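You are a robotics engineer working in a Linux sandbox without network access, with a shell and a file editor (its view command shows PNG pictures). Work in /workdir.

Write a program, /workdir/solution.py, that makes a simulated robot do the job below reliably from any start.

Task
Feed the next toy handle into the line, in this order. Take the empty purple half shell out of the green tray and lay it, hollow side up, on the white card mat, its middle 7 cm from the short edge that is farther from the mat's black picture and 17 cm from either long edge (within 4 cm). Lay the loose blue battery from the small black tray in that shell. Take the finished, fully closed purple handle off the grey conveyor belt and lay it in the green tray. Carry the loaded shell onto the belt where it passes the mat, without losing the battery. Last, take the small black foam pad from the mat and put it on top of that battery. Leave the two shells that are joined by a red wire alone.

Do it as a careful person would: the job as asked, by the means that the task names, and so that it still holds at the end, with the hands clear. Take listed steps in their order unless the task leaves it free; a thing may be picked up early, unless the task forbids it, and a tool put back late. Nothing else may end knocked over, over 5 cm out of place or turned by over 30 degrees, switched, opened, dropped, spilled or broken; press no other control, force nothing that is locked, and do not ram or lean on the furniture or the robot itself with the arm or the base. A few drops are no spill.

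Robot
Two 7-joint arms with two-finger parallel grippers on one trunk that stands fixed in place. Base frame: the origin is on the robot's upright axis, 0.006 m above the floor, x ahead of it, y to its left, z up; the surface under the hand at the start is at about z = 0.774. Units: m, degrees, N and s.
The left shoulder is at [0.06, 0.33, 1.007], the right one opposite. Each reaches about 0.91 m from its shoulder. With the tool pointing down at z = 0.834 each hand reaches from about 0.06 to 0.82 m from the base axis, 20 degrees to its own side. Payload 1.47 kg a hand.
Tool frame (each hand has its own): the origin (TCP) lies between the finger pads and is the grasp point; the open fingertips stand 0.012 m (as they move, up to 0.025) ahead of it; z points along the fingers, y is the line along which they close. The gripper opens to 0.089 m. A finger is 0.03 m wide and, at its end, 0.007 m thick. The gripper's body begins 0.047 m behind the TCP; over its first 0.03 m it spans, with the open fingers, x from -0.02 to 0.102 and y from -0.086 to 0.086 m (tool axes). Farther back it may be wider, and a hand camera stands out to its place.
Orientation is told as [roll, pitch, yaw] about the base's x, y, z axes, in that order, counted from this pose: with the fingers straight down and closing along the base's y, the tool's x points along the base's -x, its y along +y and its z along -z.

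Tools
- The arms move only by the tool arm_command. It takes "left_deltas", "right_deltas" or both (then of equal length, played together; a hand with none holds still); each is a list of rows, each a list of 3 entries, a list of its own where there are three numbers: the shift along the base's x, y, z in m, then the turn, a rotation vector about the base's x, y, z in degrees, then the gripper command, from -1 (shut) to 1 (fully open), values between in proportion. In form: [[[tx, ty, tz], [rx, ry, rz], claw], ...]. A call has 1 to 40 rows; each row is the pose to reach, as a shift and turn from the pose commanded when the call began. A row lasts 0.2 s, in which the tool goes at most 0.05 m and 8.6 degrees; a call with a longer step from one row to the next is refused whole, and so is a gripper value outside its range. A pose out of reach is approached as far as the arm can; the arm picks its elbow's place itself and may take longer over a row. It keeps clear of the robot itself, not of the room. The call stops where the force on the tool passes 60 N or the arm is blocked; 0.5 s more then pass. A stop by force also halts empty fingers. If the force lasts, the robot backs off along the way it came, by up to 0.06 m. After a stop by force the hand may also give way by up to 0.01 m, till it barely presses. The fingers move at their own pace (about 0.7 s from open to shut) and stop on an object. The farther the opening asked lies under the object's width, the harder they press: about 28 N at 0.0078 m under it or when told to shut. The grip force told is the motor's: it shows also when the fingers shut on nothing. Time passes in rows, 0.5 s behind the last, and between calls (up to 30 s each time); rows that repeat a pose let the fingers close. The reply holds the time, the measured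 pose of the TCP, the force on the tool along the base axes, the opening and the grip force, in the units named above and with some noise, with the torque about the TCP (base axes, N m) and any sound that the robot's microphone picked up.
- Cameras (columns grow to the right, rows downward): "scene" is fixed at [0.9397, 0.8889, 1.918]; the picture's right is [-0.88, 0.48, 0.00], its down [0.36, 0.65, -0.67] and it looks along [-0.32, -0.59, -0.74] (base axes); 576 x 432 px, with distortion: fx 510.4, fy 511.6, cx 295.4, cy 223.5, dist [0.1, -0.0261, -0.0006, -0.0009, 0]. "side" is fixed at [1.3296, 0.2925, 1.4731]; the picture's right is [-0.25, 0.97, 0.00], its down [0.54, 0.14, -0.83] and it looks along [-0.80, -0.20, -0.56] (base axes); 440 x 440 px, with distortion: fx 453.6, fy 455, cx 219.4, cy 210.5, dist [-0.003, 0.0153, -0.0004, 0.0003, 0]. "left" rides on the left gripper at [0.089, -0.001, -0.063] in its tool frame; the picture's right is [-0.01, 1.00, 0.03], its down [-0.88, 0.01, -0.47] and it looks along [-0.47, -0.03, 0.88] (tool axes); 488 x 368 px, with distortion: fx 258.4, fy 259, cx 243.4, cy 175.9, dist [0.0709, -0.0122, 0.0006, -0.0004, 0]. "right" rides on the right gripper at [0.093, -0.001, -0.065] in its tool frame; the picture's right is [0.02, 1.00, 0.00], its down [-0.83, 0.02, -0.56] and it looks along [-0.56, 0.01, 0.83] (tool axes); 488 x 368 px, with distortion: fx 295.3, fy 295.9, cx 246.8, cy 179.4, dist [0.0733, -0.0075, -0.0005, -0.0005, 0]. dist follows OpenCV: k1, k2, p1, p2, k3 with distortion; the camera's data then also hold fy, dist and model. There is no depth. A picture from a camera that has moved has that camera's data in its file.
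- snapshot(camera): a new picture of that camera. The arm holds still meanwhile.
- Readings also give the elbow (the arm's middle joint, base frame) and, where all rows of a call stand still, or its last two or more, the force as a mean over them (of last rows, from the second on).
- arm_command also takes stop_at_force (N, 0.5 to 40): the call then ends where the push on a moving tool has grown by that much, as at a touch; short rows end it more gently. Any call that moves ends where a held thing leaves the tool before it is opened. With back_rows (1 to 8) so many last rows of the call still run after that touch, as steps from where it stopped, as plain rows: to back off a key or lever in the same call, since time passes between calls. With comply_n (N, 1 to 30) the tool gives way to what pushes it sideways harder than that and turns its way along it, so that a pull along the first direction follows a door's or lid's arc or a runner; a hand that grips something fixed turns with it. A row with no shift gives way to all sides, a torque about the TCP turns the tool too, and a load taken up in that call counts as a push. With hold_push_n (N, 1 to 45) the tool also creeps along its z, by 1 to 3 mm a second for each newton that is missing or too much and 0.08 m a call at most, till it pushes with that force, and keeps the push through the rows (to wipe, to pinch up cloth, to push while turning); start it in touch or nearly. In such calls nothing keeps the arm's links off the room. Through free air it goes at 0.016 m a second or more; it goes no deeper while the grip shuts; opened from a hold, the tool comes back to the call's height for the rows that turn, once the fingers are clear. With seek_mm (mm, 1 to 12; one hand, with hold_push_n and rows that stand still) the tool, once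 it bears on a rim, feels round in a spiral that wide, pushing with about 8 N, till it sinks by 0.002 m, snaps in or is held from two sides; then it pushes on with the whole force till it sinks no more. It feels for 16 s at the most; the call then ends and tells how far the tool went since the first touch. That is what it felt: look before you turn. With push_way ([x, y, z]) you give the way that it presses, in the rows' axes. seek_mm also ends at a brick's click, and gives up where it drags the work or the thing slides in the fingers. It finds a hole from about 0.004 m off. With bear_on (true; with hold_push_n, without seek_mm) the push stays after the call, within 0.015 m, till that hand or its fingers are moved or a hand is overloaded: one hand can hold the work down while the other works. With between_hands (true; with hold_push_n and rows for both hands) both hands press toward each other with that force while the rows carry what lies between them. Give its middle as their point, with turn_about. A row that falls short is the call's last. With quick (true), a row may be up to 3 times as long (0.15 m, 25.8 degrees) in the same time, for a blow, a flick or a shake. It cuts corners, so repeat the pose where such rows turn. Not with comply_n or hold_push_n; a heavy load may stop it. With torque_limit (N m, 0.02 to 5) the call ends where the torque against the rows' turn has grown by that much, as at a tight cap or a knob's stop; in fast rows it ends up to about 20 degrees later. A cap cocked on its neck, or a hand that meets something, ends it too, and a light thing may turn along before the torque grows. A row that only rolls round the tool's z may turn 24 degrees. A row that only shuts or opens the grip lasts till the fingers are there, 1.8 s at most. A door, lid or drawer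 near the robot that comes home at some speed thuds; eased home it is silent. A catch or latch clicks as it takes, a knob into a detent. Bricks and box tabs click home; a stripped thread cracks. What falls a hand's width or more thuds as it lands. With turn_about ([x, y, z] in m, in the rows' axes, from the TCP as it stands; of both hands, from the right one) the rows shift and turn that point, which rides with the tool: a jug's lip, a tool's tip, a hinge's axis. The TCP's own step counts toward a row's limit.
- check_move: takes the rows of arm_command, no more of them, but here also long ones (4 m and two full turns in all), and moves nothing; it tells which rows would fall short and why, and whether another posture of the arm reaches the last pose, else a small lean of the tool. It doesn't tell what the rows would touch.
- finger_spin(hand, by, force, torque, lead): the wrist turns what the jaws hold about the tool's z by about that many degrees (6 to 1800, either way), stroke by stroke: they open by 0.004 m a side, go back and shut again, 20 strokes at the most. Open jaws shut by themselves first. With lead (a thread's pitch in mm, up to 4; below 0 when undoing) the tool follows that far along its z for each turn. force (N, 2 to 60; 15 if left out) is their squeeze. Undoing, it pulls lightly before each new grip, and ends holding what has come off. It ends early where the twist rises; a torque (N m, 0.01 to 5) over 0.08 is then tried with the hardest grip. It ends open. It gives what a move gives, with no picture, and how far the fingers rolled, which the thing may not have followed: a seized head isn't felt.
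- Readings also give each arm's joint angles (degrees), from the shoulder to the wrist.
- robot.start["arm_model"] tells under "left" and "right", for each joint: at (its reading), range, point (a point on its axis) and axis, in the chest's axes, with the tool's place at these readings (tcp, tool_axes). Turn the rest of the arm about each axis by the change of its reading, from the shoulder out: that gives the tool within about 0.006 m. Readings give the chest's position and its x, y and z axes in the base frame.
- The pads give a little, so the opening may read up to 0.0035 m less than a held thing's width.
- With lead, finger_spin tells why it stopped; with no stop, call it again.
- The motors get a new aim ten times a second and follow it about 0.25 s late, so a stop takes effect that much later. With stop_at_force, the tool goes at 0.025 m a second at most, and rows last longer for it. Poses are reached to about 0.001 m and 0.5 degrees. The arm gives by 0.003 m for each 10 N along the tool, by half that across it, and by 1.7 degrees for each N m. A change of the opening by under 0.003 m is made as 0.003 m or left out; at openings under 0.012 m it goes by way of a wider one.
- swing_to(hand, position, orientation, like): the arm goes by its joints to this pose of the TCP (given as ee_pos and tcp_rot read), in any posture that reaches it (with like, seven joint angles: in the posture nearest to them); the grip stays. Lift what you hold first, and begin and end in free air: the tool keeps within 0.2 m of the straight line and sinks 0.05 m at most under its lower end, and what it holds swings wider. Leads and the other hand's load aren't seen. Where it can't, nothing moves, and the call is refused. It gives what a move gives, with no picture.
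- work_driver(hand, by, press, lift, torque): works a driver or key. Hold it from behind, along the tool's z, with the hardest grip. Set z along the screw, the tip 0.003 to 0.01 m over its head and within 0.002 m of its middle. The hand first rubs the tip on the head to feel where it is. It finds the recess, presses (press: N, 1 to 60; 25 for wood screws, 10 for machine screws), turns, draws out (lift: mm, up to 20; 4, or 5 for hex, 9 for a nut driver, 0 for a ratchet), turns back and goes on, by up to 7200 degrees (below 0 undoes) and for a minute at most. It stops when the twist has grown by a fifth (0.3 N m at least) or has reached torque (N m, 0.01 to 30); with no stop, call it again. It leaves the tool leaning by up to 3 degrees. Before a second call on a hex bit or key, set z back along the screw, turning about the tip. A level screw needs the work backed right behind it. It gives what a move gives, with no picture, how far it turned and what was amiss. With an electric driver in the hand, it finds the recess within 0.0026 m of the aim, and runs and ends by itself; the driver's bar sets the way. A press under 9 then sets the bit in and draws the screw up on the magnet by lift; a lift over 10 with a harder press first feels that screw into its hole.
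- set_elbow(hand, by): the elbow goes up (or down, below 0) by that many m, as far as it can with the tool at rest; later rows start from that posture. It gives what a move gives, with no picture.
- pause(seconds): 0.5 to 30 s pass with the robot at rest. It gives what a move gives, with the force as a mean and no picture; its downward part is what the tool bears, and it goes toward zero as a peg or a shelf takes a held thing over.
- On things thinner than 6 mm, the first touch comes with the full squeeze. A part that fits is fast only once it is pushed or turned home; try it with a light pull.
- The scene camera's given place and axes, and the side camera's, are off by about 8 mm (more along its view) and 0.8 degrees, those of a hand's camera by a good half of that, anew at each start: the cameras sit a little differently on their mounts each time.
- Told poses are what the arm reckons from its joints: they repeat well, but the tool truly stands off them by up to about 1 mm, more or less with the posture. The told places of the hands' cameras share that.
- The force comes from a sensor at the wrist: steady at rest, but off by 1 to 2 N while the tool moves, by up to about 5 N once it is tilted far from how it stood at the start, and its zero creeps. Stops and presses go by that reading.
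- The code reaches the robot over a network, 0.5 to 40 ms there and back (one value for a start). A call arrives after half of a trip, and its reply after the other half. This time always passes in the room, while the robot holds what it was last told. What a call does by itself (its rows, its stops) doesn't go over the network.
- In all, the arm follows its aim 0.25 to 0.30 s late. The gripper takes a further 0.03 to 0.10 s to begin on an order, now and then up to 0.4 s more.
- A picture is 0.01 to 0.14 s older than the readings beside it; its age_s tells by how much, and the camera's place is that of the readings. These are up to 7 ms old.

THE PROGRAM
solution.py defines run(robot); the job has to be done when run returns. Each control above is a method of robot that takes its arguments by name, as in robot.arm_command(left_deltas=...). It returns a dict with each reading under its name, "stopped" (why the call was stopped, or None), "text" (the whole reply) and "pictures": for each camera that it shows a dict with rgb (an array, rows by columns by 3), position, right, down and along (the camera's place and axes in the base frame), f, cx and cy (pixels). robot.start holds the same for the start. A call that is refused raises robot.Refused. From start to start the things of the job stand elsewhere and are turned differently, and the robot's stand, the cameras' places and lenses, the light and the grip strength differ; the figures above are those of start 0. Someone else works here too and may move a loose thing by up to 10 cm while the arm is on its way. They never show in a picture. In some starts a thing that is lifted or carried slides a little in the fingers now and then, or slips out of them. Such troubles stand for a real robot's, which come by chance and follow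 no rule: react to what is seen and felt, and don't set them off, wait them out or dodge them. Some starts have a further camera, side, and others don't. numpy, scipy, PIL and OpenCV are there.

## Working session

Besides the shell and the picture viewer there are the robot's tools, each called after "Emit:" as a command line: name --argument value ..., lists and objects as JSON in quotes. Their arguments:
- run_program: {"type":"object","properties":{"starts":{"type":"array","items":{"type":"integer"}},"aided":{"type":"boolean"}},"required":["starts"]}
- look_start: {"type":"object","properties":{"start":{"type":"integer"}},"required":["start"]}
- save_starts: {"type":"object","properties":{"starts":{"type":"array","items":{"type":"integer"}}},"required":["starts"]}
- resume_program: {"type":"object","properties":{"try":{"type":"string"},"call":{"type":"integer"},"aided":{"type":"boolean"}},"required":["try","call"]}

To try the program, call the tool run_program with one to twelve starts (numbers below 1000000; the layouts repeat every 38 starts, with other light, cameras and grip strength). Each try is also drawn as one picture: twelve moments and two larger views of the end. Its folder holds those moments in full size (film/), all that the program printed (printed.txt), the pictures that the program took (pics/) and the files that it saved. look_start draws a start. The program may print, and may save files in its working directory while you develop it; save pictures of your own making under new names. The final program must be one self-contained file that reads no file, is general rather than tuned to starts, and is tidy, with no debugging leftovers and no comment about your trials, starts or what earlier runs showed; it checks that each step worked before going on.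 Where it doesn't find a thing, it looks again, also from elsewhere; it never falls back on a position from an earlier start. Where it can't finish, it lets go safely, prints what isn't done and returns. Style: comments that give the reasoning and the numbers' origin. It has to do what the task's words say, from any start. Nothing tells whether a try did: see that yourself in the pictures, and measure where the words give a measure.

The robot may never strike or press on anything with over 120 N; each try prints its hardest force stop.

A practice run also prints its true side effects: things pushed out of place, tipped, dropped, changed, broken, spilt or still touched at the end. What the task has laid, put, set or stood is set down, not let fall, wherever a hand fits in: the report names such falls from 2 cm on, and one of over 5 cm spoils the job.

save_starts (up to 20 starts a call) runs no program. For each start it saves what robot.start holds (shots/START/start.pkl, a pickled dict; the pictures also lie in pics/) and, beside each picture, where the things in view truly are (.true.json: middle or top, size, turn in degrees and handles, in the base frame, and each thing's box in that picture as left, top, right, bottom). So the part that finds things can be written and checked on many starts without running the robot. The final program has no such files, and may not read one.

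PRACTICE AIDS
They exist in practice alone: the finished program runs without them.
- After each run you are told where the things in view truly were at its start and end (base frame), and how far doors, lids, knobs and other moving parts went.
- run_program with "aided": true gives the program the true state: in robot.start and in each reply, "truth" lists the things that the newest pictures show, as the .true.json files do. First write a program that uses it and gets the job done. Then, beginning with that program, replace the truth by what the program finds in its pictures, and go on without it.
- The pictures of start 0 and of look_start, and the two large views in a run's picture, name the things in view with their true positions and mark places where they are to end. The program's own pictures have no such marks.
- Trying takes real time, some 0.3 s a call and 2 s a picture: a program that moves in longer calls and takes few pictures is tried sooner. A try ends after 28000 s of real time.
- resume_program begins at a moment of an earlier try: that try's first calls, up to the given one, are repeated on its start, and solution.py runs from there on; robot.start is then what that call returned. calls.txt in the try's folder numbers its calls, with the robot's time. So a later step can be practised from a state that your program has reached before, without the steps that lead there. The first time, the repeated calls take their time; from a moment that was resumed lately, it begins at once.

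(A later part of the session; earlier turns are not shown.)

View /workdir/tmp/m0.png

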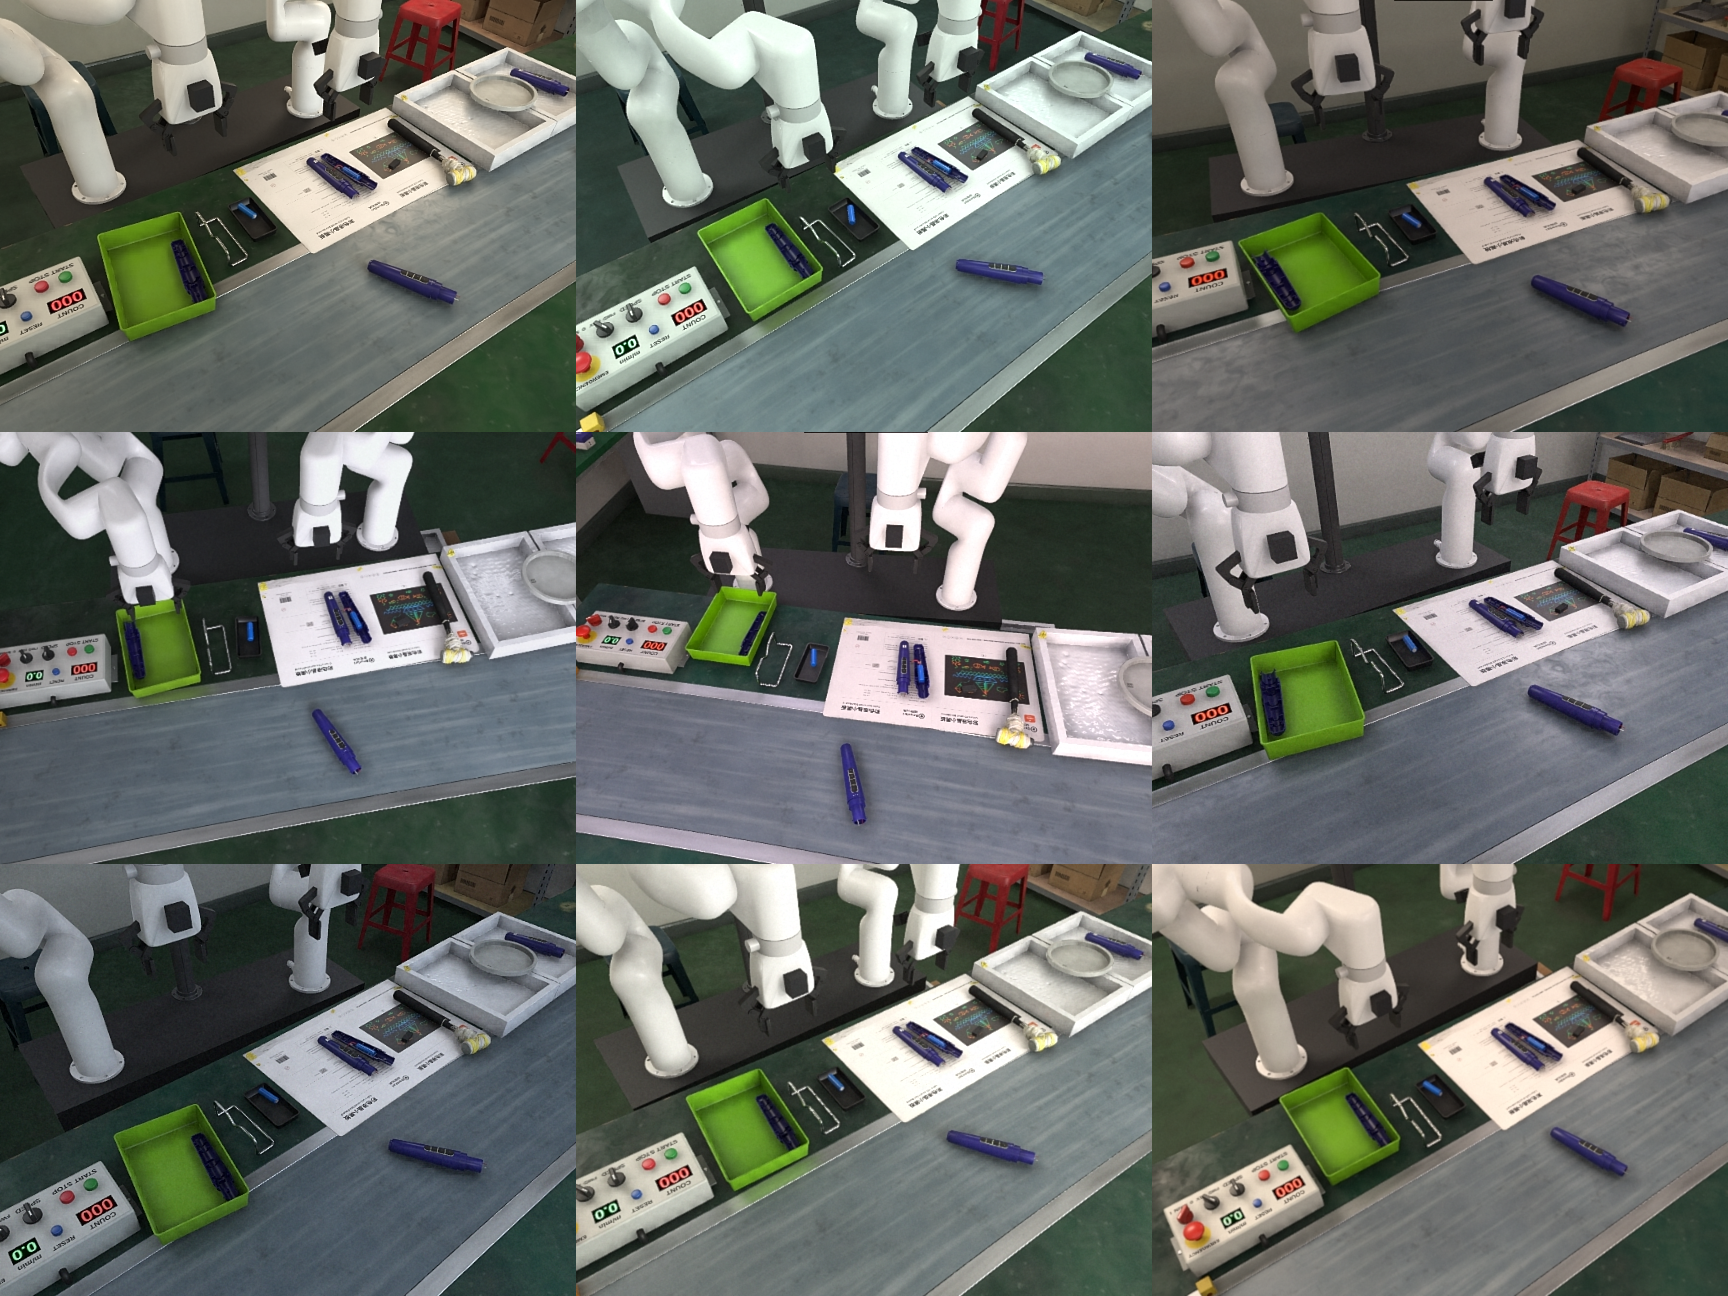

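```bash
cd /workdir; mkdir -p dev; cat > dev/base0.py <<'E'
import numpy as np, pickle, time, os
from scipy.spatial.transform import Rotation as Rot
R0=np.diag([-1.,1,-1])
def rpy2R(a): return Rot.from_euler('xyz',a,degrees=True).as_matrix()@R0
class Rig:
    def __init__(s,robot):
        s.r=robot; s.last=robot.start; s.claw={'left':1.,'right':1.}; s.log=[]
        s.cmd={h:s.pose(h) for h in ('left','right')}
    def pose(s,h): return np.array(s.last[h+'_ee_pos']),rpy2R(s.last[h+'_tcp_rot'])
    def move(s,h,p,rpy,w=None,step=0.04,hold=0,**kw):
        p0,Ra=s.pose(h); R=rpy2R(rpy)
        rv=Rot.from_matrix(R@Ra.T).as_rotvec(degrees=True); d=np.array(p)-p0
        n=int(max(1,np.ceil(np.linalg.norm(d)/step),np.ceil(np.linalg.norm(rv)/8)))
        if w is not None: s.claw[h]=min(1,w/0.089*2-1)
        rows=[[list(d*i/n),list(rv*i/n),s.claw[h]] for i in range(1,n+1)]
        rows+=rows[-1:]*hold
        t=time.time()
        s.last=s.r.arm_command(**{h+'_deltas':rows},**kw)
        L=s.last
        print(h,np.round(p,4),rpy,'->',L[h+'_ee_pos'],L[h+'_tcp_rot'],L[h+'_width'],L[h+'_wrist_force'],L[h+'_joint angles'],L['stopped'],L['time'],list(L['pictures']),round(time.time()-t,1))
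        return L
    def snap(s,c,tag=''):
        t=time.time()
        s.last=s.r.snapshot(camera=c); s.log.append((c,tag,s.last)); print('snap',c,tag,s.last['time'],round(time.time()-t,1))
        return s.last
    def save(s): pickle.dump([(c,t,dict(d)) for c,t,d in s.log],open('log.pkl','wb'))
E
cat dev/base0.py > solution.py; cat >> solution.py <<'E'
def run(robot):
    print(os.getcwd())
    g=Rig(robot)
    L=g.move('right',[0.33,-0.36,0.92],[0,0,10]); print(L['text']); print(L.keys())
    L=g.snap('right'); print(L.get('truth'))
    g.move('right',[0.28,-0.385,0.85],[0,30,10]); g.snap('right')
    g.move('right',[0.35,-0.372,0.86],[0,0,10]); g.snap('right')
    g.move('right',[0.4,-0.33,1.0],[0,0,0])
    g.move('left',[0.40,0.19,0.85],[0,28,0]); g.snap('left')
    g.move('left',[0.49,0.333,0.84],[0,0,0]); g.snap('left')
    g.move('left',[0.485,0.333,0.84],[0,0,-78]); g.snap('left')
    for w in (0.06,0.03,0.0):
        g.move('left',[0.45,0.06,0.86],[0,0,0],w,hold=4); g.snap('left')
    g.move('left',[0.41,-0.065,0.87],[0,0,0],0.089); g.snap('left')
    g.move('left',[0.70,0.064,0.88],[0,0,0],0.089); g.snap('left')
    print(robot.check_move(left_deltas=[[[0.1,0,0],[0,0,0],1]]))
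    g.save()
E
```

```text
(no output)
```

Emit:
run_program --starts '[0]' --aided true

```text
start 0: the program crashed; ended at 2 s after 2 calls; force stops 0; side effects: none; picture: runs/003_start0/film.png
truly, at the start (base frame, m): spare back shell middle [0.321, -0.379, 0.784], turned 101.0 degrees; card mat top [0.434, 0.244, 0.776], turned -93.0 degrees; spare battery middle [0.401, -0.065, 0.783], turned 76.0 degrees; finished handle number eleven middle [0.767, 0.064, 0.79], turned -61.0 degrees; shell tray top [0.324, -0.318, 0.776], turned 101.0 degrees; conveyor belt top [0.754, 0.171, 0.773], turned -95.0 degrees; foam pad middle [0.485, 0.333, 0.781]; start button middle [0.402, -0.457, 0.842], slid to -0.0 (shut 0.0, open 0.004); stop button middle [0.399, -0.497, 0.842], slid to -0.0 (shut 0.0, open 0.004); shell tray middle [0.324, -0.318, 0.797], turned 101.0 degrees; wire tool rest middle [0.44, -0.152, 0.801], turned -97.0 degrees; reset button middle [0.447, -0.536, 0.842], slid to -0.0 (shut 0.0, open 0.004); speed dial middle [0.394, -0.552, 0.847], turned to 0.0 degrees (shut -90.0, open 90.0); toy handle number one minus button middle [0.413, 0.169, 0.797], slid to -0.0 (shut 0.0, open 0.001); toy handle number one plus button middle [0.426, 0.169, 0.797], slid to -0.0 (shut 0.0, open 0.001); toy handle number one mode button middle [0.439, 0.169, 0.798], slid to -0.0 (shut 0.0, open 0.001)
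truly, at the end (base frame, m): spare back shell middle [0.321, -0.379, 0.784], turned 101.0 degrees; card mat top [0.434, 0.244, 0.776], turned -93.0 degrees; spare battery middle [0.401, -0.065, 0.783], turned 76.0 degrees; finished handle number eleven middle [0.767, 0.064, 0.79], turned -61.0 degrees; shell tray top [0.324, -0.318, 0.776], turned 101.0 degrees; conveyor belt top [0.754, 0.171, 0.773], turned -95.0 degrees; foam pad middle [0.485, 0.333, 0.781]; shell tray middle [0.324, -0.318, 0.797], turned 101.0 degrees; start button middle [0.402, -0.457, 0.842], slid to -0.0 (shut 0.0, open 0.004); stop button middle [0.399, -0.497, 0.842], slid to -0.0 (shut 0.0, open 0.004); speed dial middle [0.394, -0.552, 0.847], turned to 0.0 degrees (shut -90.0, open 90.0); reset button middle [0.447, -0.536, 0.842], slid to -0.0 (shut 0.0, open 0.004); direction switch middle [0.39, -0.601, 0.847], turned to -30.0 degrees (shut -30.0, open 30.0); wire tool rest middle [0.44, -0.152, 0.801], turned -97.0 degrees; main switch middle [0.386, -0.651, 0.847], turned to 45.0 degrees (shut -45.0, open 45.0); toy handle number one minus button middle [0.413, 0.169, 0.797], slid to -0.0 (shut 0.0, open 0.001)
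truly, parts that move: start button slides from 0 (shut) to 4 (open) mm: -0 at the start, -0 to -0 on the way, -0 at the end; stop button slides from 0 (shut) to 4 (open) mm: -0 at the start, -0 to -0 on the way, -0 at the end; reset button slides from 0 (shut) to 4 (open) mm: -0 at the start, -0 to -0 on the way, -0 at the end; speed dial turns from -90 (shut) to 90 (open) degrees: 0 at the start, 0 to 0 on the way, 0 at the end; toy handle number one minus button slides from 0 (shut) to 1 (open) mm: -0 at the start, -0 to -0 on the way, -0 at the end; toy handle number one plus button slides from 0 (shut) to 1 (open) mm: -0 at the start, -0 to -0 on the way, -0 at the end; toy handle number one mode button slides from 0 (shut) to 1 (open) mm: -0 at the start, -0 to -0 on the way, -0 at the end; direction switch turns from -30 (shut) to 30 (open) degrees: -30 at the start, -30 to -30 on the way, -30 at the end
/workdir/runs/003_start0
right [ 0.33 -0.36  0.92] [0, 0, 10] -> [0.3296, -0.3596, 0.9195] [0.0, -0.5, 10.1] 0.0888 [0.2, -0.3, 0.3] [56.3, -65.8, -52.1, 154.4, -46.7, 82.2, -153.8] None 1.6 [] 1.3
time: 1.6
left_ee_pos: [0.3685, 0.132, 1.1031]
left_tcp_rot: [-0.1, 0.0, 0.0]
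left_wrist_force: [-0.2, 0.0, 0.3]
left_moment: [0.01, -0.02, 0.0]
left_width: 0.0888
left_finger_force: 0.1
left_joint angles: [44.1, -21.5, -9.0, 115.6, -3.2, 85.6, -144.1]
left_elbow: [0.0231, 0.377, 1.299]
right_ee_pos: [0.3296, -0.3596, 0.9195]
right_tcp_rot: [0.0, -0.5, 10.1]
right_wrist_force: [0.2, -0.3, 0.3]
right_moment: [0.04, 0.04, 0.01]
right_width: 0.0888
right_finger_force: 0.1
right_joint angles: [56.3, -65.8, -52.1, 154.4, -46.7, 82.2, -153.8]
right_elbow: [-0.0469, -0.564, 1.1561]
right joints allow a turn about the tool's z of: [360.0, -40.0]
chest position: [-0.0, 0.0001, 1.007]
chest axes: [[1.0, 0.0, 0.0], [0.0, 1.0, 0.0], [0.0, 0.0, 1.0]]
dict_keys(['stopped', 'text', 'time', 'left_ee_pos', 'left_tcp_rot', 'left_wrist_force', 'left_moment', 'left_width', 'left_finger_force', 'left_joint angles', 'left_elbow', 'right_ee_pos', 'right_tcp_rot', 'right_wrist_force', 'right_moment', 'right_width', 'right_finger_force', 'right_joint angles', 'right_elbow', "right joints allow a turn about the tool's z of", 'chest position', 'chest axes', 'truth', 'pictures'])
Traceback (most recent call last):
  File "solution.py", line 31, in run
    L=g.snap('right'); print(L.get('truth'))
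  File "solution.py", line 24, in snap
    s.last=s.r.snapshot(camera=c); s.log.append((c,tag,s.last)); print('snap',c,tag,s.last['time'],round(time.time()-t,1))
                                                                                    ~~~~~~^^^^^^^^
KeyError: 'time'
```

```bash
cd /workdir; python3 - <<'E'
for f in ('solution.py','dev/base0.py'):
    s=open(f).read()
    s=s.replace("""s.last=s.r.snapshot(camera=c); s.log.append((c,tag,s.last)); print('snap',c,tag,s.last['time'],round(time.time()-t,1))
        return s.last""","""d=s.r.snapshot(camera=c); s.log.append((c,tag,{**s.last,**d})); print('snap',c,tag,round(time.time()-t,1))
        return d""")
    s=s.replace("print(L['text']); print(L.keys())","").replace("print(L.get('truth'))","print(L.keys(),L['text'],L.get('truth'))")
    open(f,'w').write(s)
E
```

```text
(no output)
```

Emit:
run_program --starts '[0]' --aided true

```text
start 0: the program ran to its end; ended at 24 s after 24 calls; force stops 0; side effects: none; picture: runs/004_start0/film.png
truly, at the start (base frame, m): spare back shell middle [0.321, -0.379, 0.784], turned 101.0 degrees; card mat top [0.434, 0.244, 0.776], turned -93.0 degrees; spare battery middle [0.401, -0.065, 0.783], turned 76.0 degrees; finished handle number eleven middle [0.767, 0.064, 0.79], turned -61.0 degrees; shell tray top [0.324, -0.318, 0.776], turned 101.0 degrees; conveyor belt top [0.754, 0.171, 0.773], turned -95.0 degrees; foam pad middle [0.485, 0.333, 0.781]; start button middle [0.402, -0.457, 0.842], slid to -0.0 (shut 0.0, open 0.004); stop button middle [0.399, -0.497, 0.842], slid to -0.0 (shut 0.0, open 0.004); shell tray middle [0.324, -0.318, 0.797], turned 101.0 degrees; wire tool rest middle [0.44, -0.152, 0.801],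 turned -97.0 degrees; reset button middle [0.447, -0.536, 0.842], slid to -0.0 (shut 0.0, open 0.004); speed dial middle [0.394, -0.552, 0.847], turned to 0.0 degrees (shut -90.0, open 90.0); toy handle number one minus button middle [0.413, 0.169, 0.797], slid to -0.0 (shut 0.0, open 0.001); toy handle number one plus button middle [0.426, 0.169, 0.797], slid to -0.0 (shut 0.0, open 0.001); toy handle number one mode button middle [0.439, 0.169, 0.798], slid to -0.0 (shut 0.0, open 0.001)
truly, at the end (base frame, m): spare back shell middle [0.321, -0.379, 0.784], turned 101.0 degrees; card mat top [0.434, 0.244, 0.776], turned -93.0 degrees; spare battery middle [0.401, -0.065, 0.783], turned 76.0 degrees; finished handle number eleven middle [0.767, 0.064, 0.79], turned -61.0 degrees; shell tray top [0.324, -0.318, 0.776], turned 101.0 degrees; conveyor belt top [0.754, 0.171, 0.773], turned -95.0 degrees; foam pad middle [0.485, 0.333, 0.781]; finished handle number eleven minus button middle [0.749, 0.054, 0.806], slid to -0.0 (shut 0.0, open 0.001); finished handle number eleven plus button middle [0.761, 0.061, 0.808], slid to -0.0 (shut 0.0, open 0.001); finished handle number eleven mode button middle [0.773, 0.067, 0.809], slid to -0.0 (shut 0.0, open 0.001); finished handle number eleven power button middle [0.786, 0.075, 0.81], slid to -0.0 (shut 0.0, open 0.001); start button middle [0.402, -0.457, 0.842], slid to -0.0 (shut 0.0, open 0.004); shell tray middle [0.324, -0.318, 0.797], turned 101.0 degrees; stop button middle [0.399, -0.497, 0.842], slid to -0.0 (shut 0.0, open 0.004); reset button middle [0.447, -0.536, 0.842], slid to -0.0 (shut 0.0, open 0.004); speed dial middle [0.394, -0.552, 0.847], turned to 0.0 degrees (shut -90.0, open 90.0)
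truly, parts that move: start button slides from 0 (shut) to 4 (open) mm: -0 at the start, -0 to -0 on the way, -0 at the end; stop button slides from 0 (shut) to 4 (open) mm: -0 at the start, -0 to -0 on the way, -0 at the end; reset button slides from 0 (shut) to 4 (open) mm: -0 at the start, -0 to -0 on the way, -0 at the end; speed dial turns from -90 (shut) to 90 (open) degrees: 0 at the start, 0 to 0 on the way, 0 at the end; toy handle number one minus button slides from 0 (shut) to 1 (open) mm: -0 at the start, -0 to -0 on the way, -0 at the end; toy handle number one plus button slides from 0 (shut) to 1 (open) mm: -0 at the start, -0 to -0 on the way, -0 at the end; toy handle number one mode button slides from 0 (shut) to 1 (open) mm: -0 at the start, -0 to -0 on the way, -0 at the end; direction switch turns from -30 (shut) to 30 (open) degrees: -30 at the start, -30 to -30 on the way, -30 at the end
', 'top': [0.434, 0.244, 0.776], 'size': [0.49, 0.31], 'yaw': -93.0}, {'name': 'spare battery', 'centre': [0.401, -0.065, 0.783], 'size': [0.014, 0.051, 0.014], 'yaw': 76.0, 'tilt': 0, 'foot_top_z': [0.776, 0.79]}, {'name': 'finished handle number eleven', 'centre': [0.767, 0.064, 0.79], 'size': [0.038, 0.183, 0.038], 'yaw': -61.0, 'tilt': 2, 'foot_top_z': [0.767, 0.813]}, {'name': 'shell tray', 'top': [0.324, -0.318, 0.776], 'size': [0.154, 0.234], 'yaw': 101.0}, {'name': 'conveyor belt', 'top': [0.754, 0.171, 0.773], 'size': [0.6, 0.28], 'yaw': -95.0}, {'name': 'foam pad', 'centre': [0.485, 0.333, 0.781], 'corners': [[0.495, 0.317, 0.784], [0.488, 0.351, 0.784], [0.474, 0.348, 0.779], [0.482, 0.314, 0.779]], 'top_z': 0.786}, {'name': 'finished handle number eleven minus button', 'centre': [0.749, 0.054, 0.806], 'handles': [[0.749, 0.054, 0.807]], 'moves': 'slides',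 'axis': [0.04, 0.02, -1.0], 'now': -0.0, 'shut_open': [0.0, 0.001]}, {'name': 'finished handle number eleven plus button', 'centre': [0.761, 0.061, 0.808], 'handles': [[0.761, 0.061, 0.808]], 'moves': 'slides', 'axis': [0.04, 0.02, -1.0], 'now': -0.0, 'shut_open': [0.0, 0.001]}, {'name': 'finished handle number eleven mode button', 'centre': [0.773, 0.067, 0.809], 'handles': [[0.773, 0.067, 0.809]], 'moves': 'slides', 'axis': [0.04, 0.02, -1.0], 'now': -0.0, 'shut_open': [0.0, 0.001]}, {'name': 'finished handle number eleven power button', 'centre': [0.786, 0.075, 0.81], 'handles': [[0.786, 0.074, 0.811]], 'moves': 'slides', 'axis': [0.04, 0.02, -1.0], 'now': -0.0, 'shut_open': [0.0, 0.001]}, {'name': 'start button', 'centre': [0.402, -0.457, 0.842], 'handles': [[0.402, -0.457, 0.846]], 'moves': 'slides', 'axis': [0.0, 0.0, -1.0], 'now': -0.0, 'shut_open': [0.0, 0.004]}, {'name': 'shell tray', 'centre': [0.324, -0.318, 0.797], 'size': [0.172, 0.252, 0.045], 'yaw': 101.0, 'tilt': 0, 'foot_top_z': [0.774, 0.819]}, {'name': 'stop button', 'centre': [0.399, -0.497, 0.842], 'handles': [[0.399, -0.497, 0.846]], 'moves': 'slides', 'axis': [0.0, 0.0, -1.0], 'now': -0.0, 'shut_open': [0.0, 0.004]}, {'name': 'reset button', 'centre': [0.447, -0.536, 0.842], 'handles': [[0.447, -0.536, 0.846]], 'moves': 'slides', 'axis': [0.0, 0.0, -1.0], 'now': -0.0, 'shut_open': [0.0, 0.004]}, {'name': 'speed dial', 'centre': [0.394, -0.552, 0.847], 'handles': [[0.394, -0.552, 0.854]], 'moves': 'turns', 'axis': [0.0, 0.0, -1.0], 'pivot': [0.394, -0.552, 0.837], 'now': 0.0, 'shut_open': [-90.0, 90.0]}], 'pictures': {}}
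```

```bash
cd /workdir; cut -c1-260 runs/004_start0/printed.txt | head -30; ls runs/004_start0 runs/004_start0/pics; cat > dev/mont.py <<'E'
import sys,cv2,numpy as np
def mont(ims,cols,out,scale=1.):
    ims=[cv2.resize(i,None,fx=scale,fy=scale,interpolation=cv2.INTER_CUBIC if scale>1 else cv2.INTER_AREA) for i in ims]
    ims=[cv2.cvtColor(i,cv2.COLOR_GRAY2BGR) if i.ndim==2 else i for i in ims]
    h=max(i.shape[0] for i in ims); w=max(i.shape[1] for i in ims)
    rows=-(-len(ims)//cols); M=np.zeros((rows*h,cols*w,3),np.uint8)
    for k,i in enumerate(ims): M[k//cols*h:k//cols*h+i.shape[0],k%cols*w:k%cols*w+i.shape[1]]=i
    cv2.imwrite(out,M)
if __name__=='__main__':
    out,cols,scale=sys.argv[1],int(sys.argv[2]),float(sys.argv[3])
    mont([cv2.imread(f) for f in sys.argv[4:]],cols,out,scale)
E
python3 dev/mont.py tmp/a.png 2 1.7 $(ls runs/004_start0/pics/*.png | grep -v 000_ | head -4);  python3 dev/mont.py tmp/b.png 3 1.2 $(ls runs/004_start0/pics/*.png | grep -v 000_ | tail -7)
```

```text
/workdir/runs/004_start0
right [ 0.33 -0.36  0.92] [0, 0, 10] -> [0.3296, -0.3596, 0.9195] [0.0, -0.5, 10.1] 0.0888 [0.2, -0.3, 0.3] [56.3, -65.8, -52.1, 154.4, -46.7, 82.2, -153.8] None 1.6 [] 1.4
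snap right  0.5
dict_keys(['stopped', 'text', 'taken', 'truth', 'pictures']) taken [{'name': 'spare back shell', 'centre': [0.321, -0.379, 0.784], 'size': [0.038, 0.175, 0.019], 'yaw': 101.0, 'tilt': 2, 'foot_top_z': [0.77, 0.797]}, {'name': 'card mat', 'top': [0.434, 0.244, 
right [ 0.28  -0.385  0.85 ] [0, 30, 10] -> [0.2802, -0.3857, 0.8504] [0.1, 30.5, 9.9] 0.0888 [0.4, -0.2, -0.2] [72.7, -46.5, -75.4, 146.2, -40.1, 90.0, -157.9] None 2.9 [] 1.0
snap right  0.4
right [ 0.35  -0.372  0.86 ] [0, 0, 10] -> [0.3499, -0.3716, 0.8599] [-0.3, 0.0, 9.8] 0.0888 [-0.1, -0.2, 0.1] [58.8, -59.4, -65.5, 156.0, -56.0, 71.4, -153.9] None 4.3 [] 1.1
snap right  0.4
right [ 0.4  -0.33  1.  ] [0, 0, 0] -> [0.4002, -0.3306, 1.0] [0.1, 0.0, 0.2] 0.0888 [0.0, 0.0, 0.0] [69.5, -50.2, -51.5, 134.0, -37.1, 84.2, -145.2] None 6.4 [] 1.7
left [0.4  0.19 0.85] [0, 28, 0] -> [0.4, 0.1904, 0.8495] [-0.2, 27.9, -0.2] 0.0888 [0.8, -0.5, 0.9] [36.8, 12.0, -20.2, 122.6, 12.1, 73.7, -170.3] None 8.5 [] 1.9
snap left  0.5
left [0.49  0.333 0.84 ] [0, 0, 0] -> [0.4902, 0.3317, 0.8406] [0.3, 0.0, -0.1] 0.0888 [0.1, -0.6, -0.1] [-48.0, 5.6, 48.0, 135.3, -6.8, 41.0, -175.1] None 10.2 [] 1.4
snap left  0.4
left [0.485 0.333 0.84 ] [0, 0, -78] -> [0.4869, 0.3342, 0.8395] [0.1, 0.0, -47.3] 0.0888 [0.1, -0.3, -0.1] [-74.3, 104.9, 108.8, 128.9, -90.4, 113.8, -175.2] None 12.5 [] 2.0
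snap left  0.8
left [0.45 0.06 0.86] [0, 0, 0] -> [0.4499, 0.0589, 0.8605] [0.0, 0.2, 0.0] 0.06 [0.1, 0.0, -0.2] [-35.3, 87.9, 103.7, 117.7, -81.4, 101.1, -96.5] None 15.2 [] 2.2
snap left  0.5
left [0.45 0.06 0.86] [0, 0, 0] -> [0.4495, 0.0605, 0.8592] [0.0, 0.2, 0.0] 0.03 [-0.2, 0.0, -0.1] [-35.7, 88.0, 103.6, 118.0, -81.4, 101.0, -96.5] None 16.8 [] 1.2
snap left  0.5
left [0.45 0.06 0.86] [0, 0, 0] -> [0.4505, 0.06, 0.8603] [-0.2, -0.2, 0.0] 0.0 [0.0, 0.0, -0.3] [-35.8, 87.9, 103.7, 118.3, -81.7, 100.8, -96.5] None 18.4 [] 1.5
snap left  0.8
left [ 0.41  -0.065  0.87 ] [0, 0, 0] -> [0.4103, -0.0643, 0.8705] [-0.1, 0.0, -0.1] 0.0888 [0.0, 0.1, -0.1] [-14.1, 84.0, 101.7, 105.6, -81.0, 99.4, -87.2] None 20.5 [] 1.8
snap left  0.6
left [0.7   0.064 0.88 ] [0, 0, 0] -> [0.6987, 0.0626, 0.8796] [-0.1, 0.0, -0.1] 0.0888 [0.0, -0.1, 0.1] [-3.8, 81.0, 96.4, 47.8, -87.5, 100.7, -135.4] None 23.5 [] 2.6
snap left  0.8
{'stopped': None, 'text': 'left hand would fall short: row 1 (row 1: the arm is stretched; short by 0.079 m and 0.0 degrees; no clear posture reaches the last pose from here)', 'left hand would fall short': 'row 1 (row 1: the arm is stretched; short by 0.079 m
runs/004_start0:
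calls.txt
film
film.png
log.pkl
pics
printed.txt
solution.py

runs/004_start0/pics:
000_left.json
000_left.png
000_right.json
000_right.png
000_scene.json
000_scene.png
000_side.json
000_side.png
002_right.json
002_right.png
004_right.json
004_right.png
006_right.json
006_right.png
010_left.json
010_left.png
012_left.json
012_left.png
015_left.json
015_left.png
017_left.json
017_left.png
019_left.json
019_left.png
022_left.json
022_left.png
024_left.json
024_left.png
027_left.json
027_left.png
```

View /workdir/tmp/a.png

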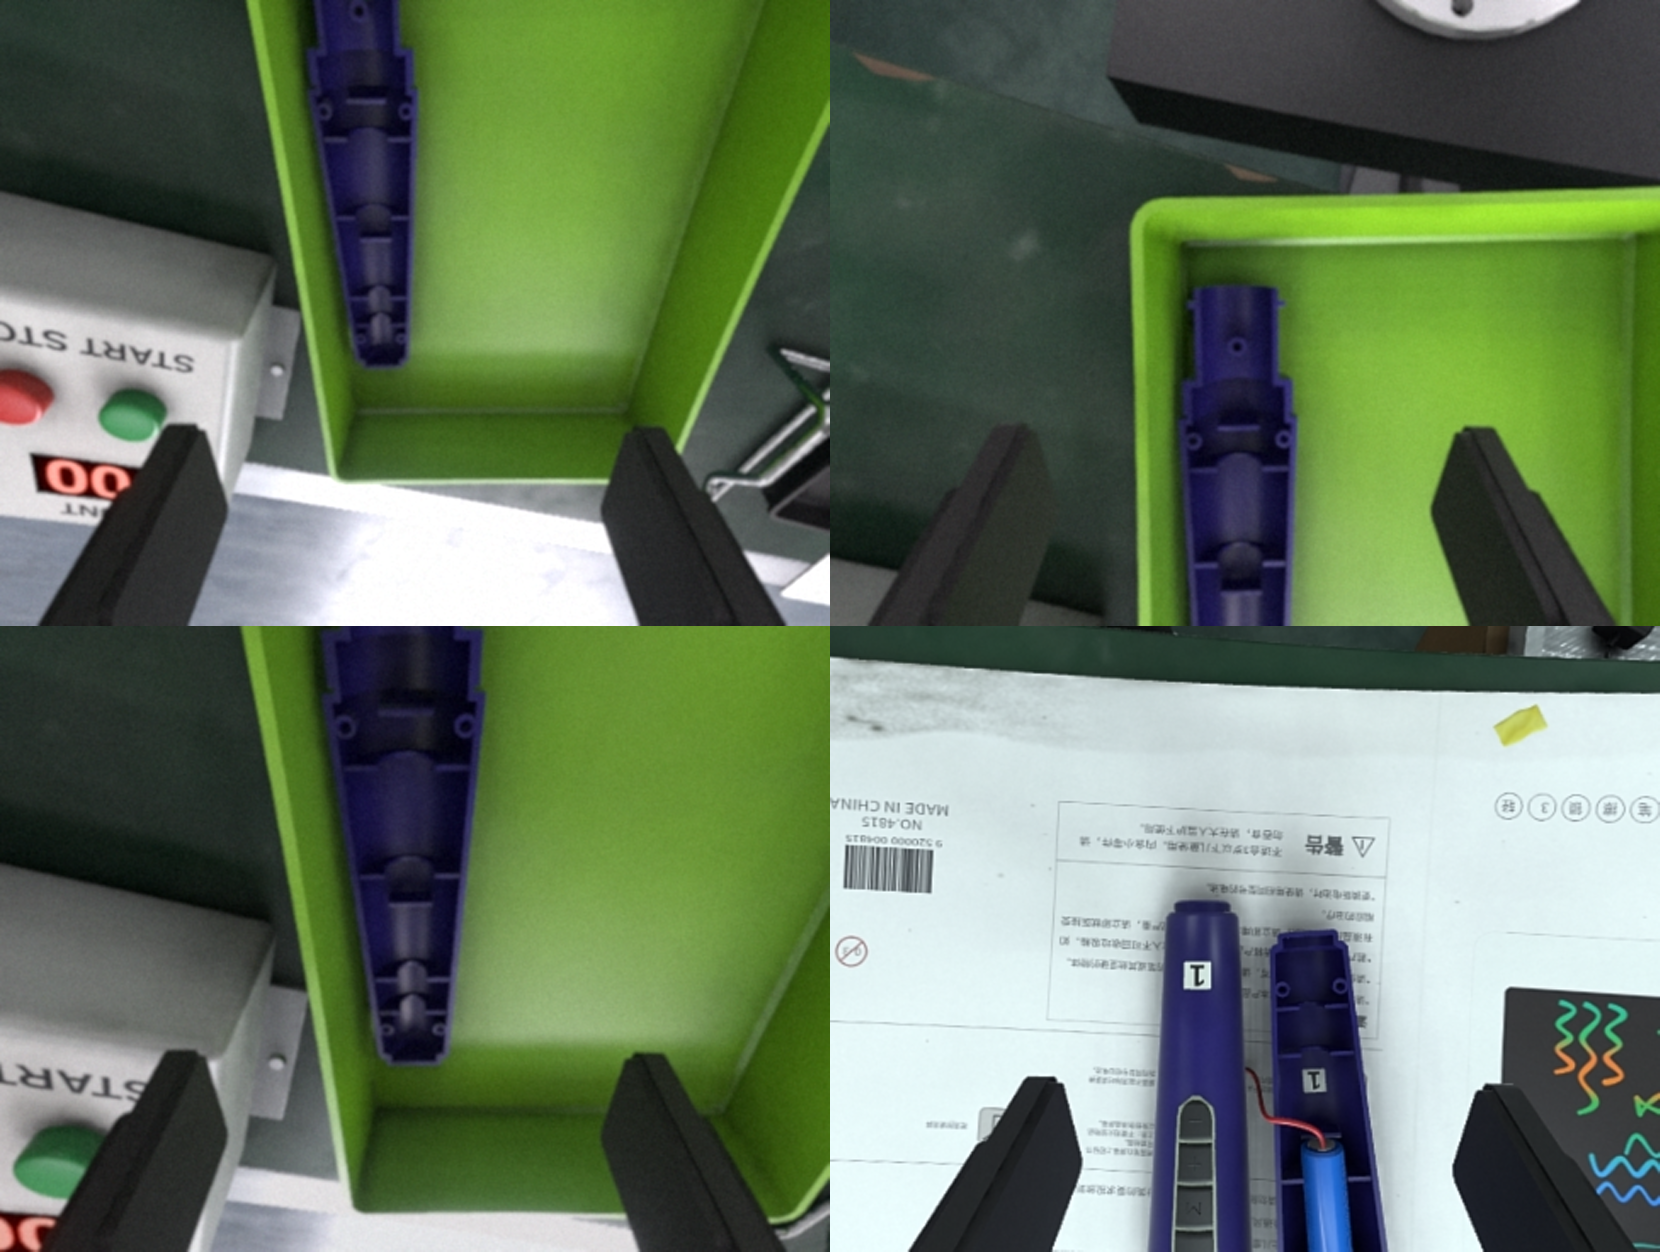

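View /workdir/tmp/b.png

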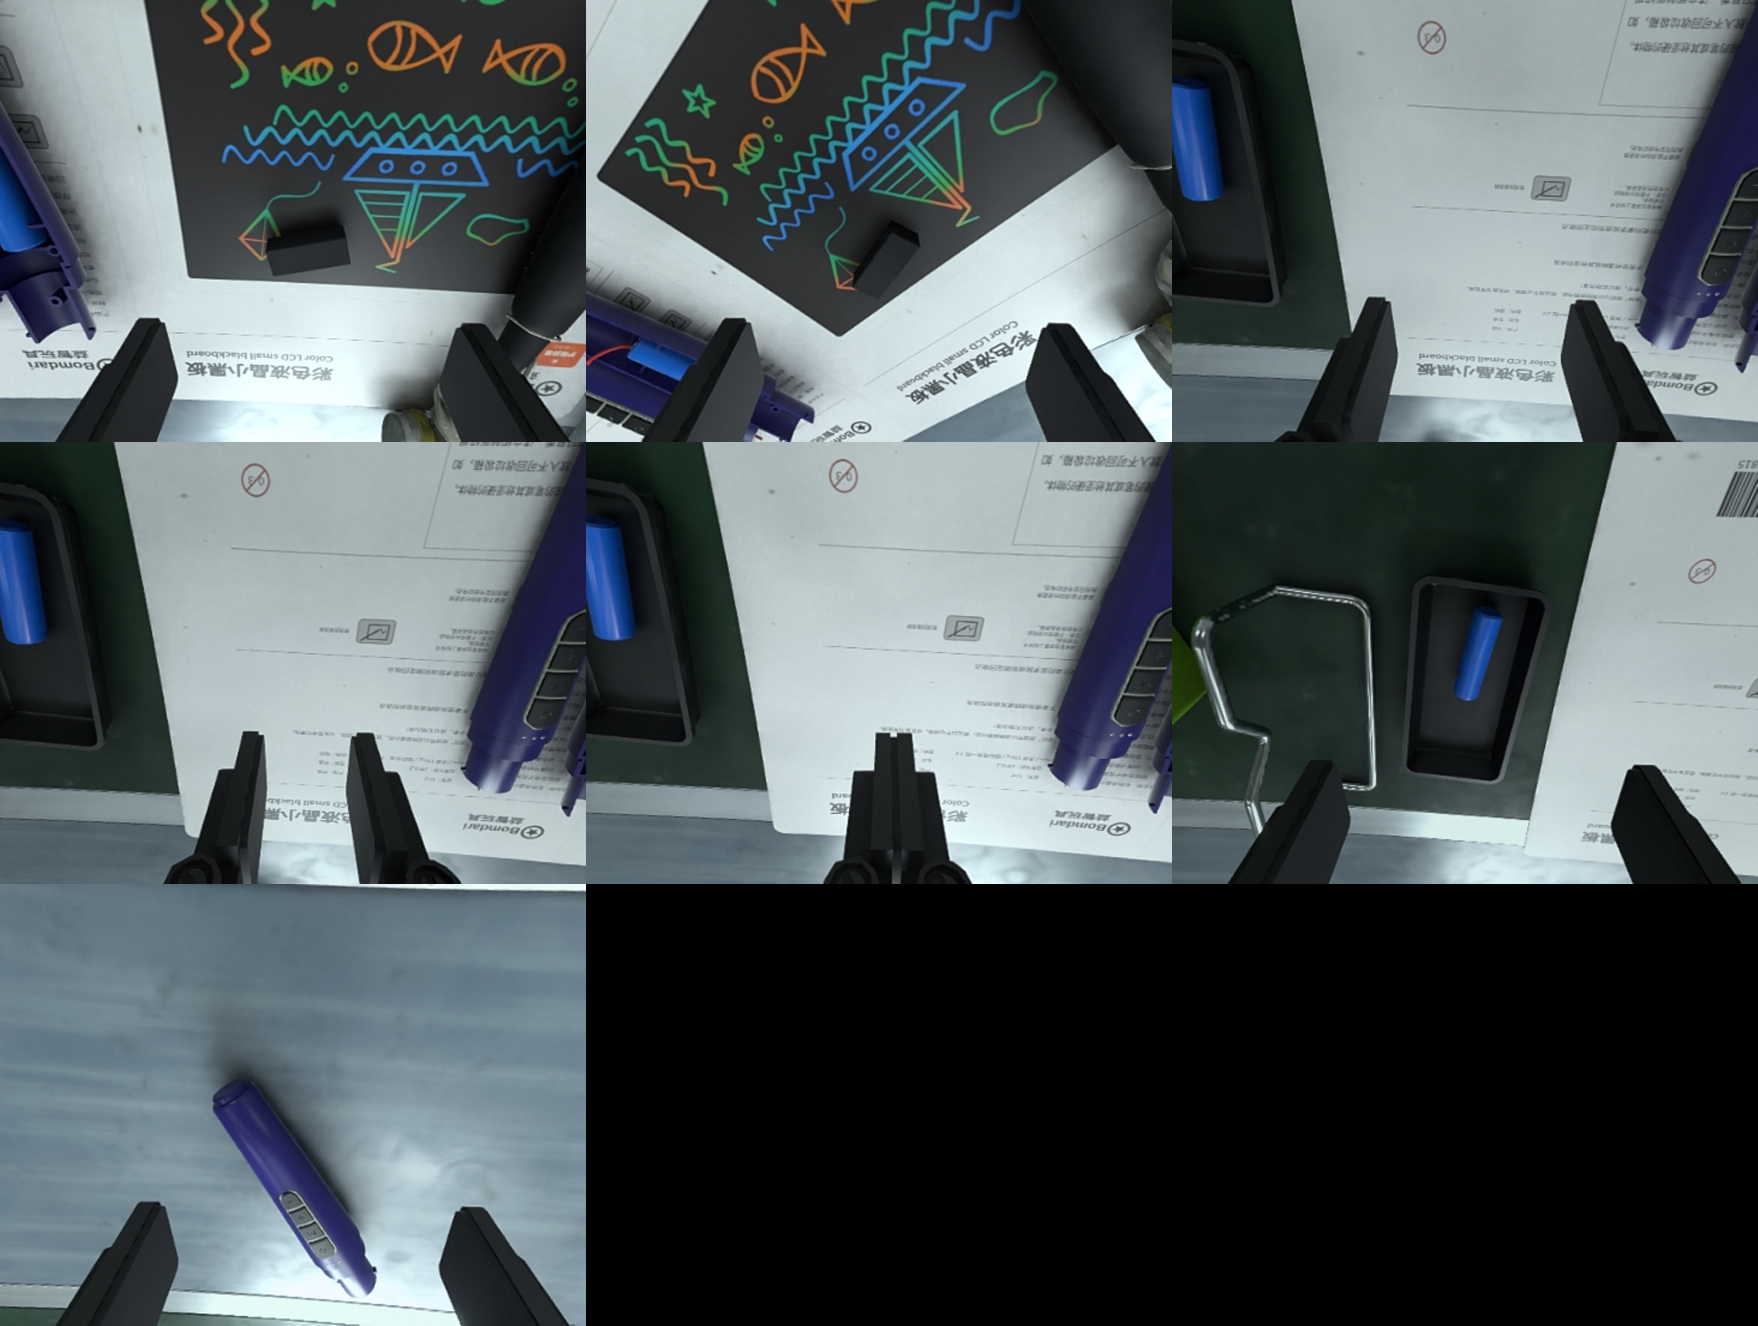

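```bash
cd /workdir; cat > dev/util.py <<'E'
import numpy as np, pickle, json, glob, cv2, sys
from scipy.spatial.transform import Rotation as Rot
sys.path.insert(0,'/workdir/dev'); sys.path.insert(0,'/workdir')
from mont import mont
np.set_printoptions(precision=4,suppress=True,linewidth=170)
R0=np.diag([-1.,1,-1])
def rpy2R(a): return Rot.from_euler('xyz',a,degrees=True).as_matrix()@R0
def truth(s):
    T={}
    for f in sorted(glob.glob(f'/workdir/shots/{s}/pics/*.true.json')):
        for t in json.load(open(f))['things']:
            T[t['name']+('_top' if 'top' in t else '')]=t
    return T
def start(s): return pickle.load(open(f'/workdir/shots/{s}/start.pkl','rb'))
class Cam:
    def __init__(s,p):
        s.rgb=p['rgb']; s.p=np.array(p['position'],float); M=np.array([p['right'],p['down'],p['along']],float).T
        u,_,v=np.linalg.svd(M); s.R=u@v
        s.K=np.array([[p['f'],0,p['cx']],[0,p['fy'],p['cy']],[0,0,1]]); s.d=np.array(p['dist'],float)
    def proj(s,X):
        c=(np.asarray(X,float)-s.p)@s.R; x=c[...,0]/c[...,2]; y=c[...,1]/c[...,2]; r=x*x+y*y; k1,k2,p1,p2,k3=s.d
        r=np.minimum(r,3); g=1+k1*r+k2*r*r
        return np.stack([s.K[0,0]*(x*g+2*p1*x*y+p2*(r+2*x*x))+s.K[0,2],s.K[1,1]*(y*g+p1*(r+2*y*y)+2*p2*x*y)+s.K[1,2]],-1)
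    def ray(s,uv):
        n=cv2.undistortPoints(np.asarray(uv,float).reshape(-1,1,2),s.K,s.d)[:,0]
        return np.c_[n,np.ones(len(n))]@s.R.T
    def plane(s,uv,z,ax=2):
        r=s.ray(uv); return s.p+r*((z-s.p[ax])/r[:,ax])[:,None]
    def totool(s,d,h):
        p=np.array(d[h+'_ee_pos']); R=rpy2R(d[h+'_tcp_rot']); s.p=R.T@(s.p-p); s.R=R.T@s.R; return s
    def ortho(s,o,a,b,na,nb,res):
        i,j=np.mgrid[-na:na,-nb:nb]; X=np.array(o)+i[...,None]*res*np.array(a)+j[...,None]*res*np.array(b)
        uv=s.proj(X).astype(np.float32); return cv2.remap(s.rgb,uv[...,0],uv[...,1],cv2.INTER_CUBIC)
def gam(im,g=0.5): return (255*(im/255.)**g).astype(np.uint8)
def bgr(im): return np.ascontiguousarray(im[...,::-1])
E
cat > tmp/f1.py <<'E'
import sys; sys.path.insert(0,'dev')
from util import *
L=pickle.load(open('runs/004_start0/log.pkl','rb'))
ims=[]
for k in (3,6,7,8):
    c,t,d=L[k]; C=Cam(d['pictures'][c]).totool(d,c); print(C.p,C.R[:,2],d['left_width'])
    ims.append(bgr(gam(C.rgb[225:,30:460],0.45)))
mont(ims,2,'tmp/a.png',2)
# inner face, straightened
c,t,d=L[3]; C=Cam(d['pictures'][c]).totool(d,c)
mont([bgr(gam(C.ortho([0,sg*0.0444,-0.01],[0,0,1],[1,0,0],200,200,0.0002),0.45)) for sg in(-1,1)],2,'tmp/b.png')
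for s in range(38):
    T=truth(s)
    if 'small parts tray' in T:
        t=T['small parts tray']; b=T['spare battery']; a=np.radians(t['yaw']); d=np.array(b['centre'])-t['centre']
        print(s,t['size'],t['foot_top_z'],np.array([[np.cos(a),np.sin(a)],[-np.sin(a),np.cos(a)]])@d[:2],b['yaw']-t['yaw'])
seen=set()
for s in range(38):
    for n,t in truth(s).items():
        if n in('toy handle number one','crumpled wad of tape','padded hammer','flat strip of tape','front shell','battery','battery lead') and n not in seen: seen.add(n); print(s,truth(s)['card mat_top']['top'],t)
print([s for s in range(38) if 'side' not in start(s)['pictures']])
E
python3 tmp/f1.py
```

```text
[ 0.0894 -0.0003 -0.0626] [-0.4744 -0.0241  0.88  ] 0.0888
[ 0.0893 -0.0001 -0.0624] [-0.4741 -0.0246  0.8801] 0.06
[ 0.0892  0.0001 -0.0627] [-0.474  -0.0246  0.8802] 0.03
[ 0.0894 -0.0001 -0.0626] [-0.4746 -0.0254  0.8799] 0.0
2 [0.064, 0.127, 0.018] [0.785, 0.803] [-0.0058 -0.0165] -33.0
3 [0.064, 0.127, 0.018] [0.777, 0.795] [-0.006  -0.0143] 194.0
5 [0.064, 0.127, 0.018] [0.781, 0.799] [ 0.0031 -0.0218] 17.0
9 [0.064, 0.127, 0.018] [0.781, 0.799] [ 0.0001 -0.032 ] 195.0
14 [0.064, 0.127, 0.018] [0.784, 0.802] [-0.0106 -0.0155] 175.0
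18 [0.064, 0.127, 0.018] [0.773, 0.791] [ 0.0007 -0.0181] 3.0
24 [0.064, 0.127, 0.018] [0.787, 0.805] [-0.0075 -0.0216] 167.0
32 [0.064, 0.127, 0.018] [0.778, 0.796] [-0.0044 -0.0162] 211.0
33 [0.064, 0.127, 0.018] [0.789, 0.807] [-0.0031 -0.0132] 18.0
1 [0.418, 0.208, 0.786] {'name': 'front shell', 'centre': [0.418, 0.133, 0.798], 'size': [0.038, 0.183, 0.023], 'yaw': -89.0, 'tilt': 0, 'foot_top_z': [0.786, 0.809], 'box': [254, 227, 283, 277]}
1 [0.418, 0.208, 0.786] {'name': 'battery', 'centre': [0.436, 0.178, 0.797], 'size': [0.014, 0.051, 0.014], 'yaw': -85.0, 'tilt': 2, 'foot_top_z': [0.789, 0.805], 'box': [279, 251, 289, 268]}
1 [0.418, 0.208, 0.786] {'name': 'battery lead', 'centre': [0.396, 0.155, 0.796], 'corners': [[0.409, 0.175, 0.799], [0.407, 0.175, 0.8], [0.389, 0.132, 0.793], [0.389, 0.132, 0.793]], 'top_z': 0.805}
1 [0.418, 0.208, 0.786] {'name': 'toy handle number one', 'centre': [0.424, 0.177, 0.794], 'size': [0.038, 0.175, 0.019], 'yaw': -85.0, 'tilt': 2, 'foot_top_z': [0.781, 0.807], 'box': [272, 233, 296, 284]}
7 [0.432, 0.226, 0.79] {'name': 'flat strip of tape', 'centre': [0.272, 0.245, 0.791], 'size': [0.015, 0.009, 0.001], 'yaw': -56.0, 'tilt': 0, 'foot_top_z': [0.79, 0.791]}
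11 [0.376, 0.278, 0.786] {'name': 'padded hammer', 'centre': [0.406, 0.475, 0.803], 'size': [0.294, 0.083, 0.034], 'yaw': 5.0, 'tilt': 0, 'foot_top_z': [0.786, 0.82], 'box': [292, 266, 348, 336]}
35 [0.415, 0.307, 0.778] {'name': 'crumpled wad of tape', 'centre': [0.327, 0.043, 0.779], 'size': [0.011, 0.005, 0.002], 'yaw': -123.0, 'tilt': 0, 'foot_top_z': [0.778, 0.781]}
[]
```

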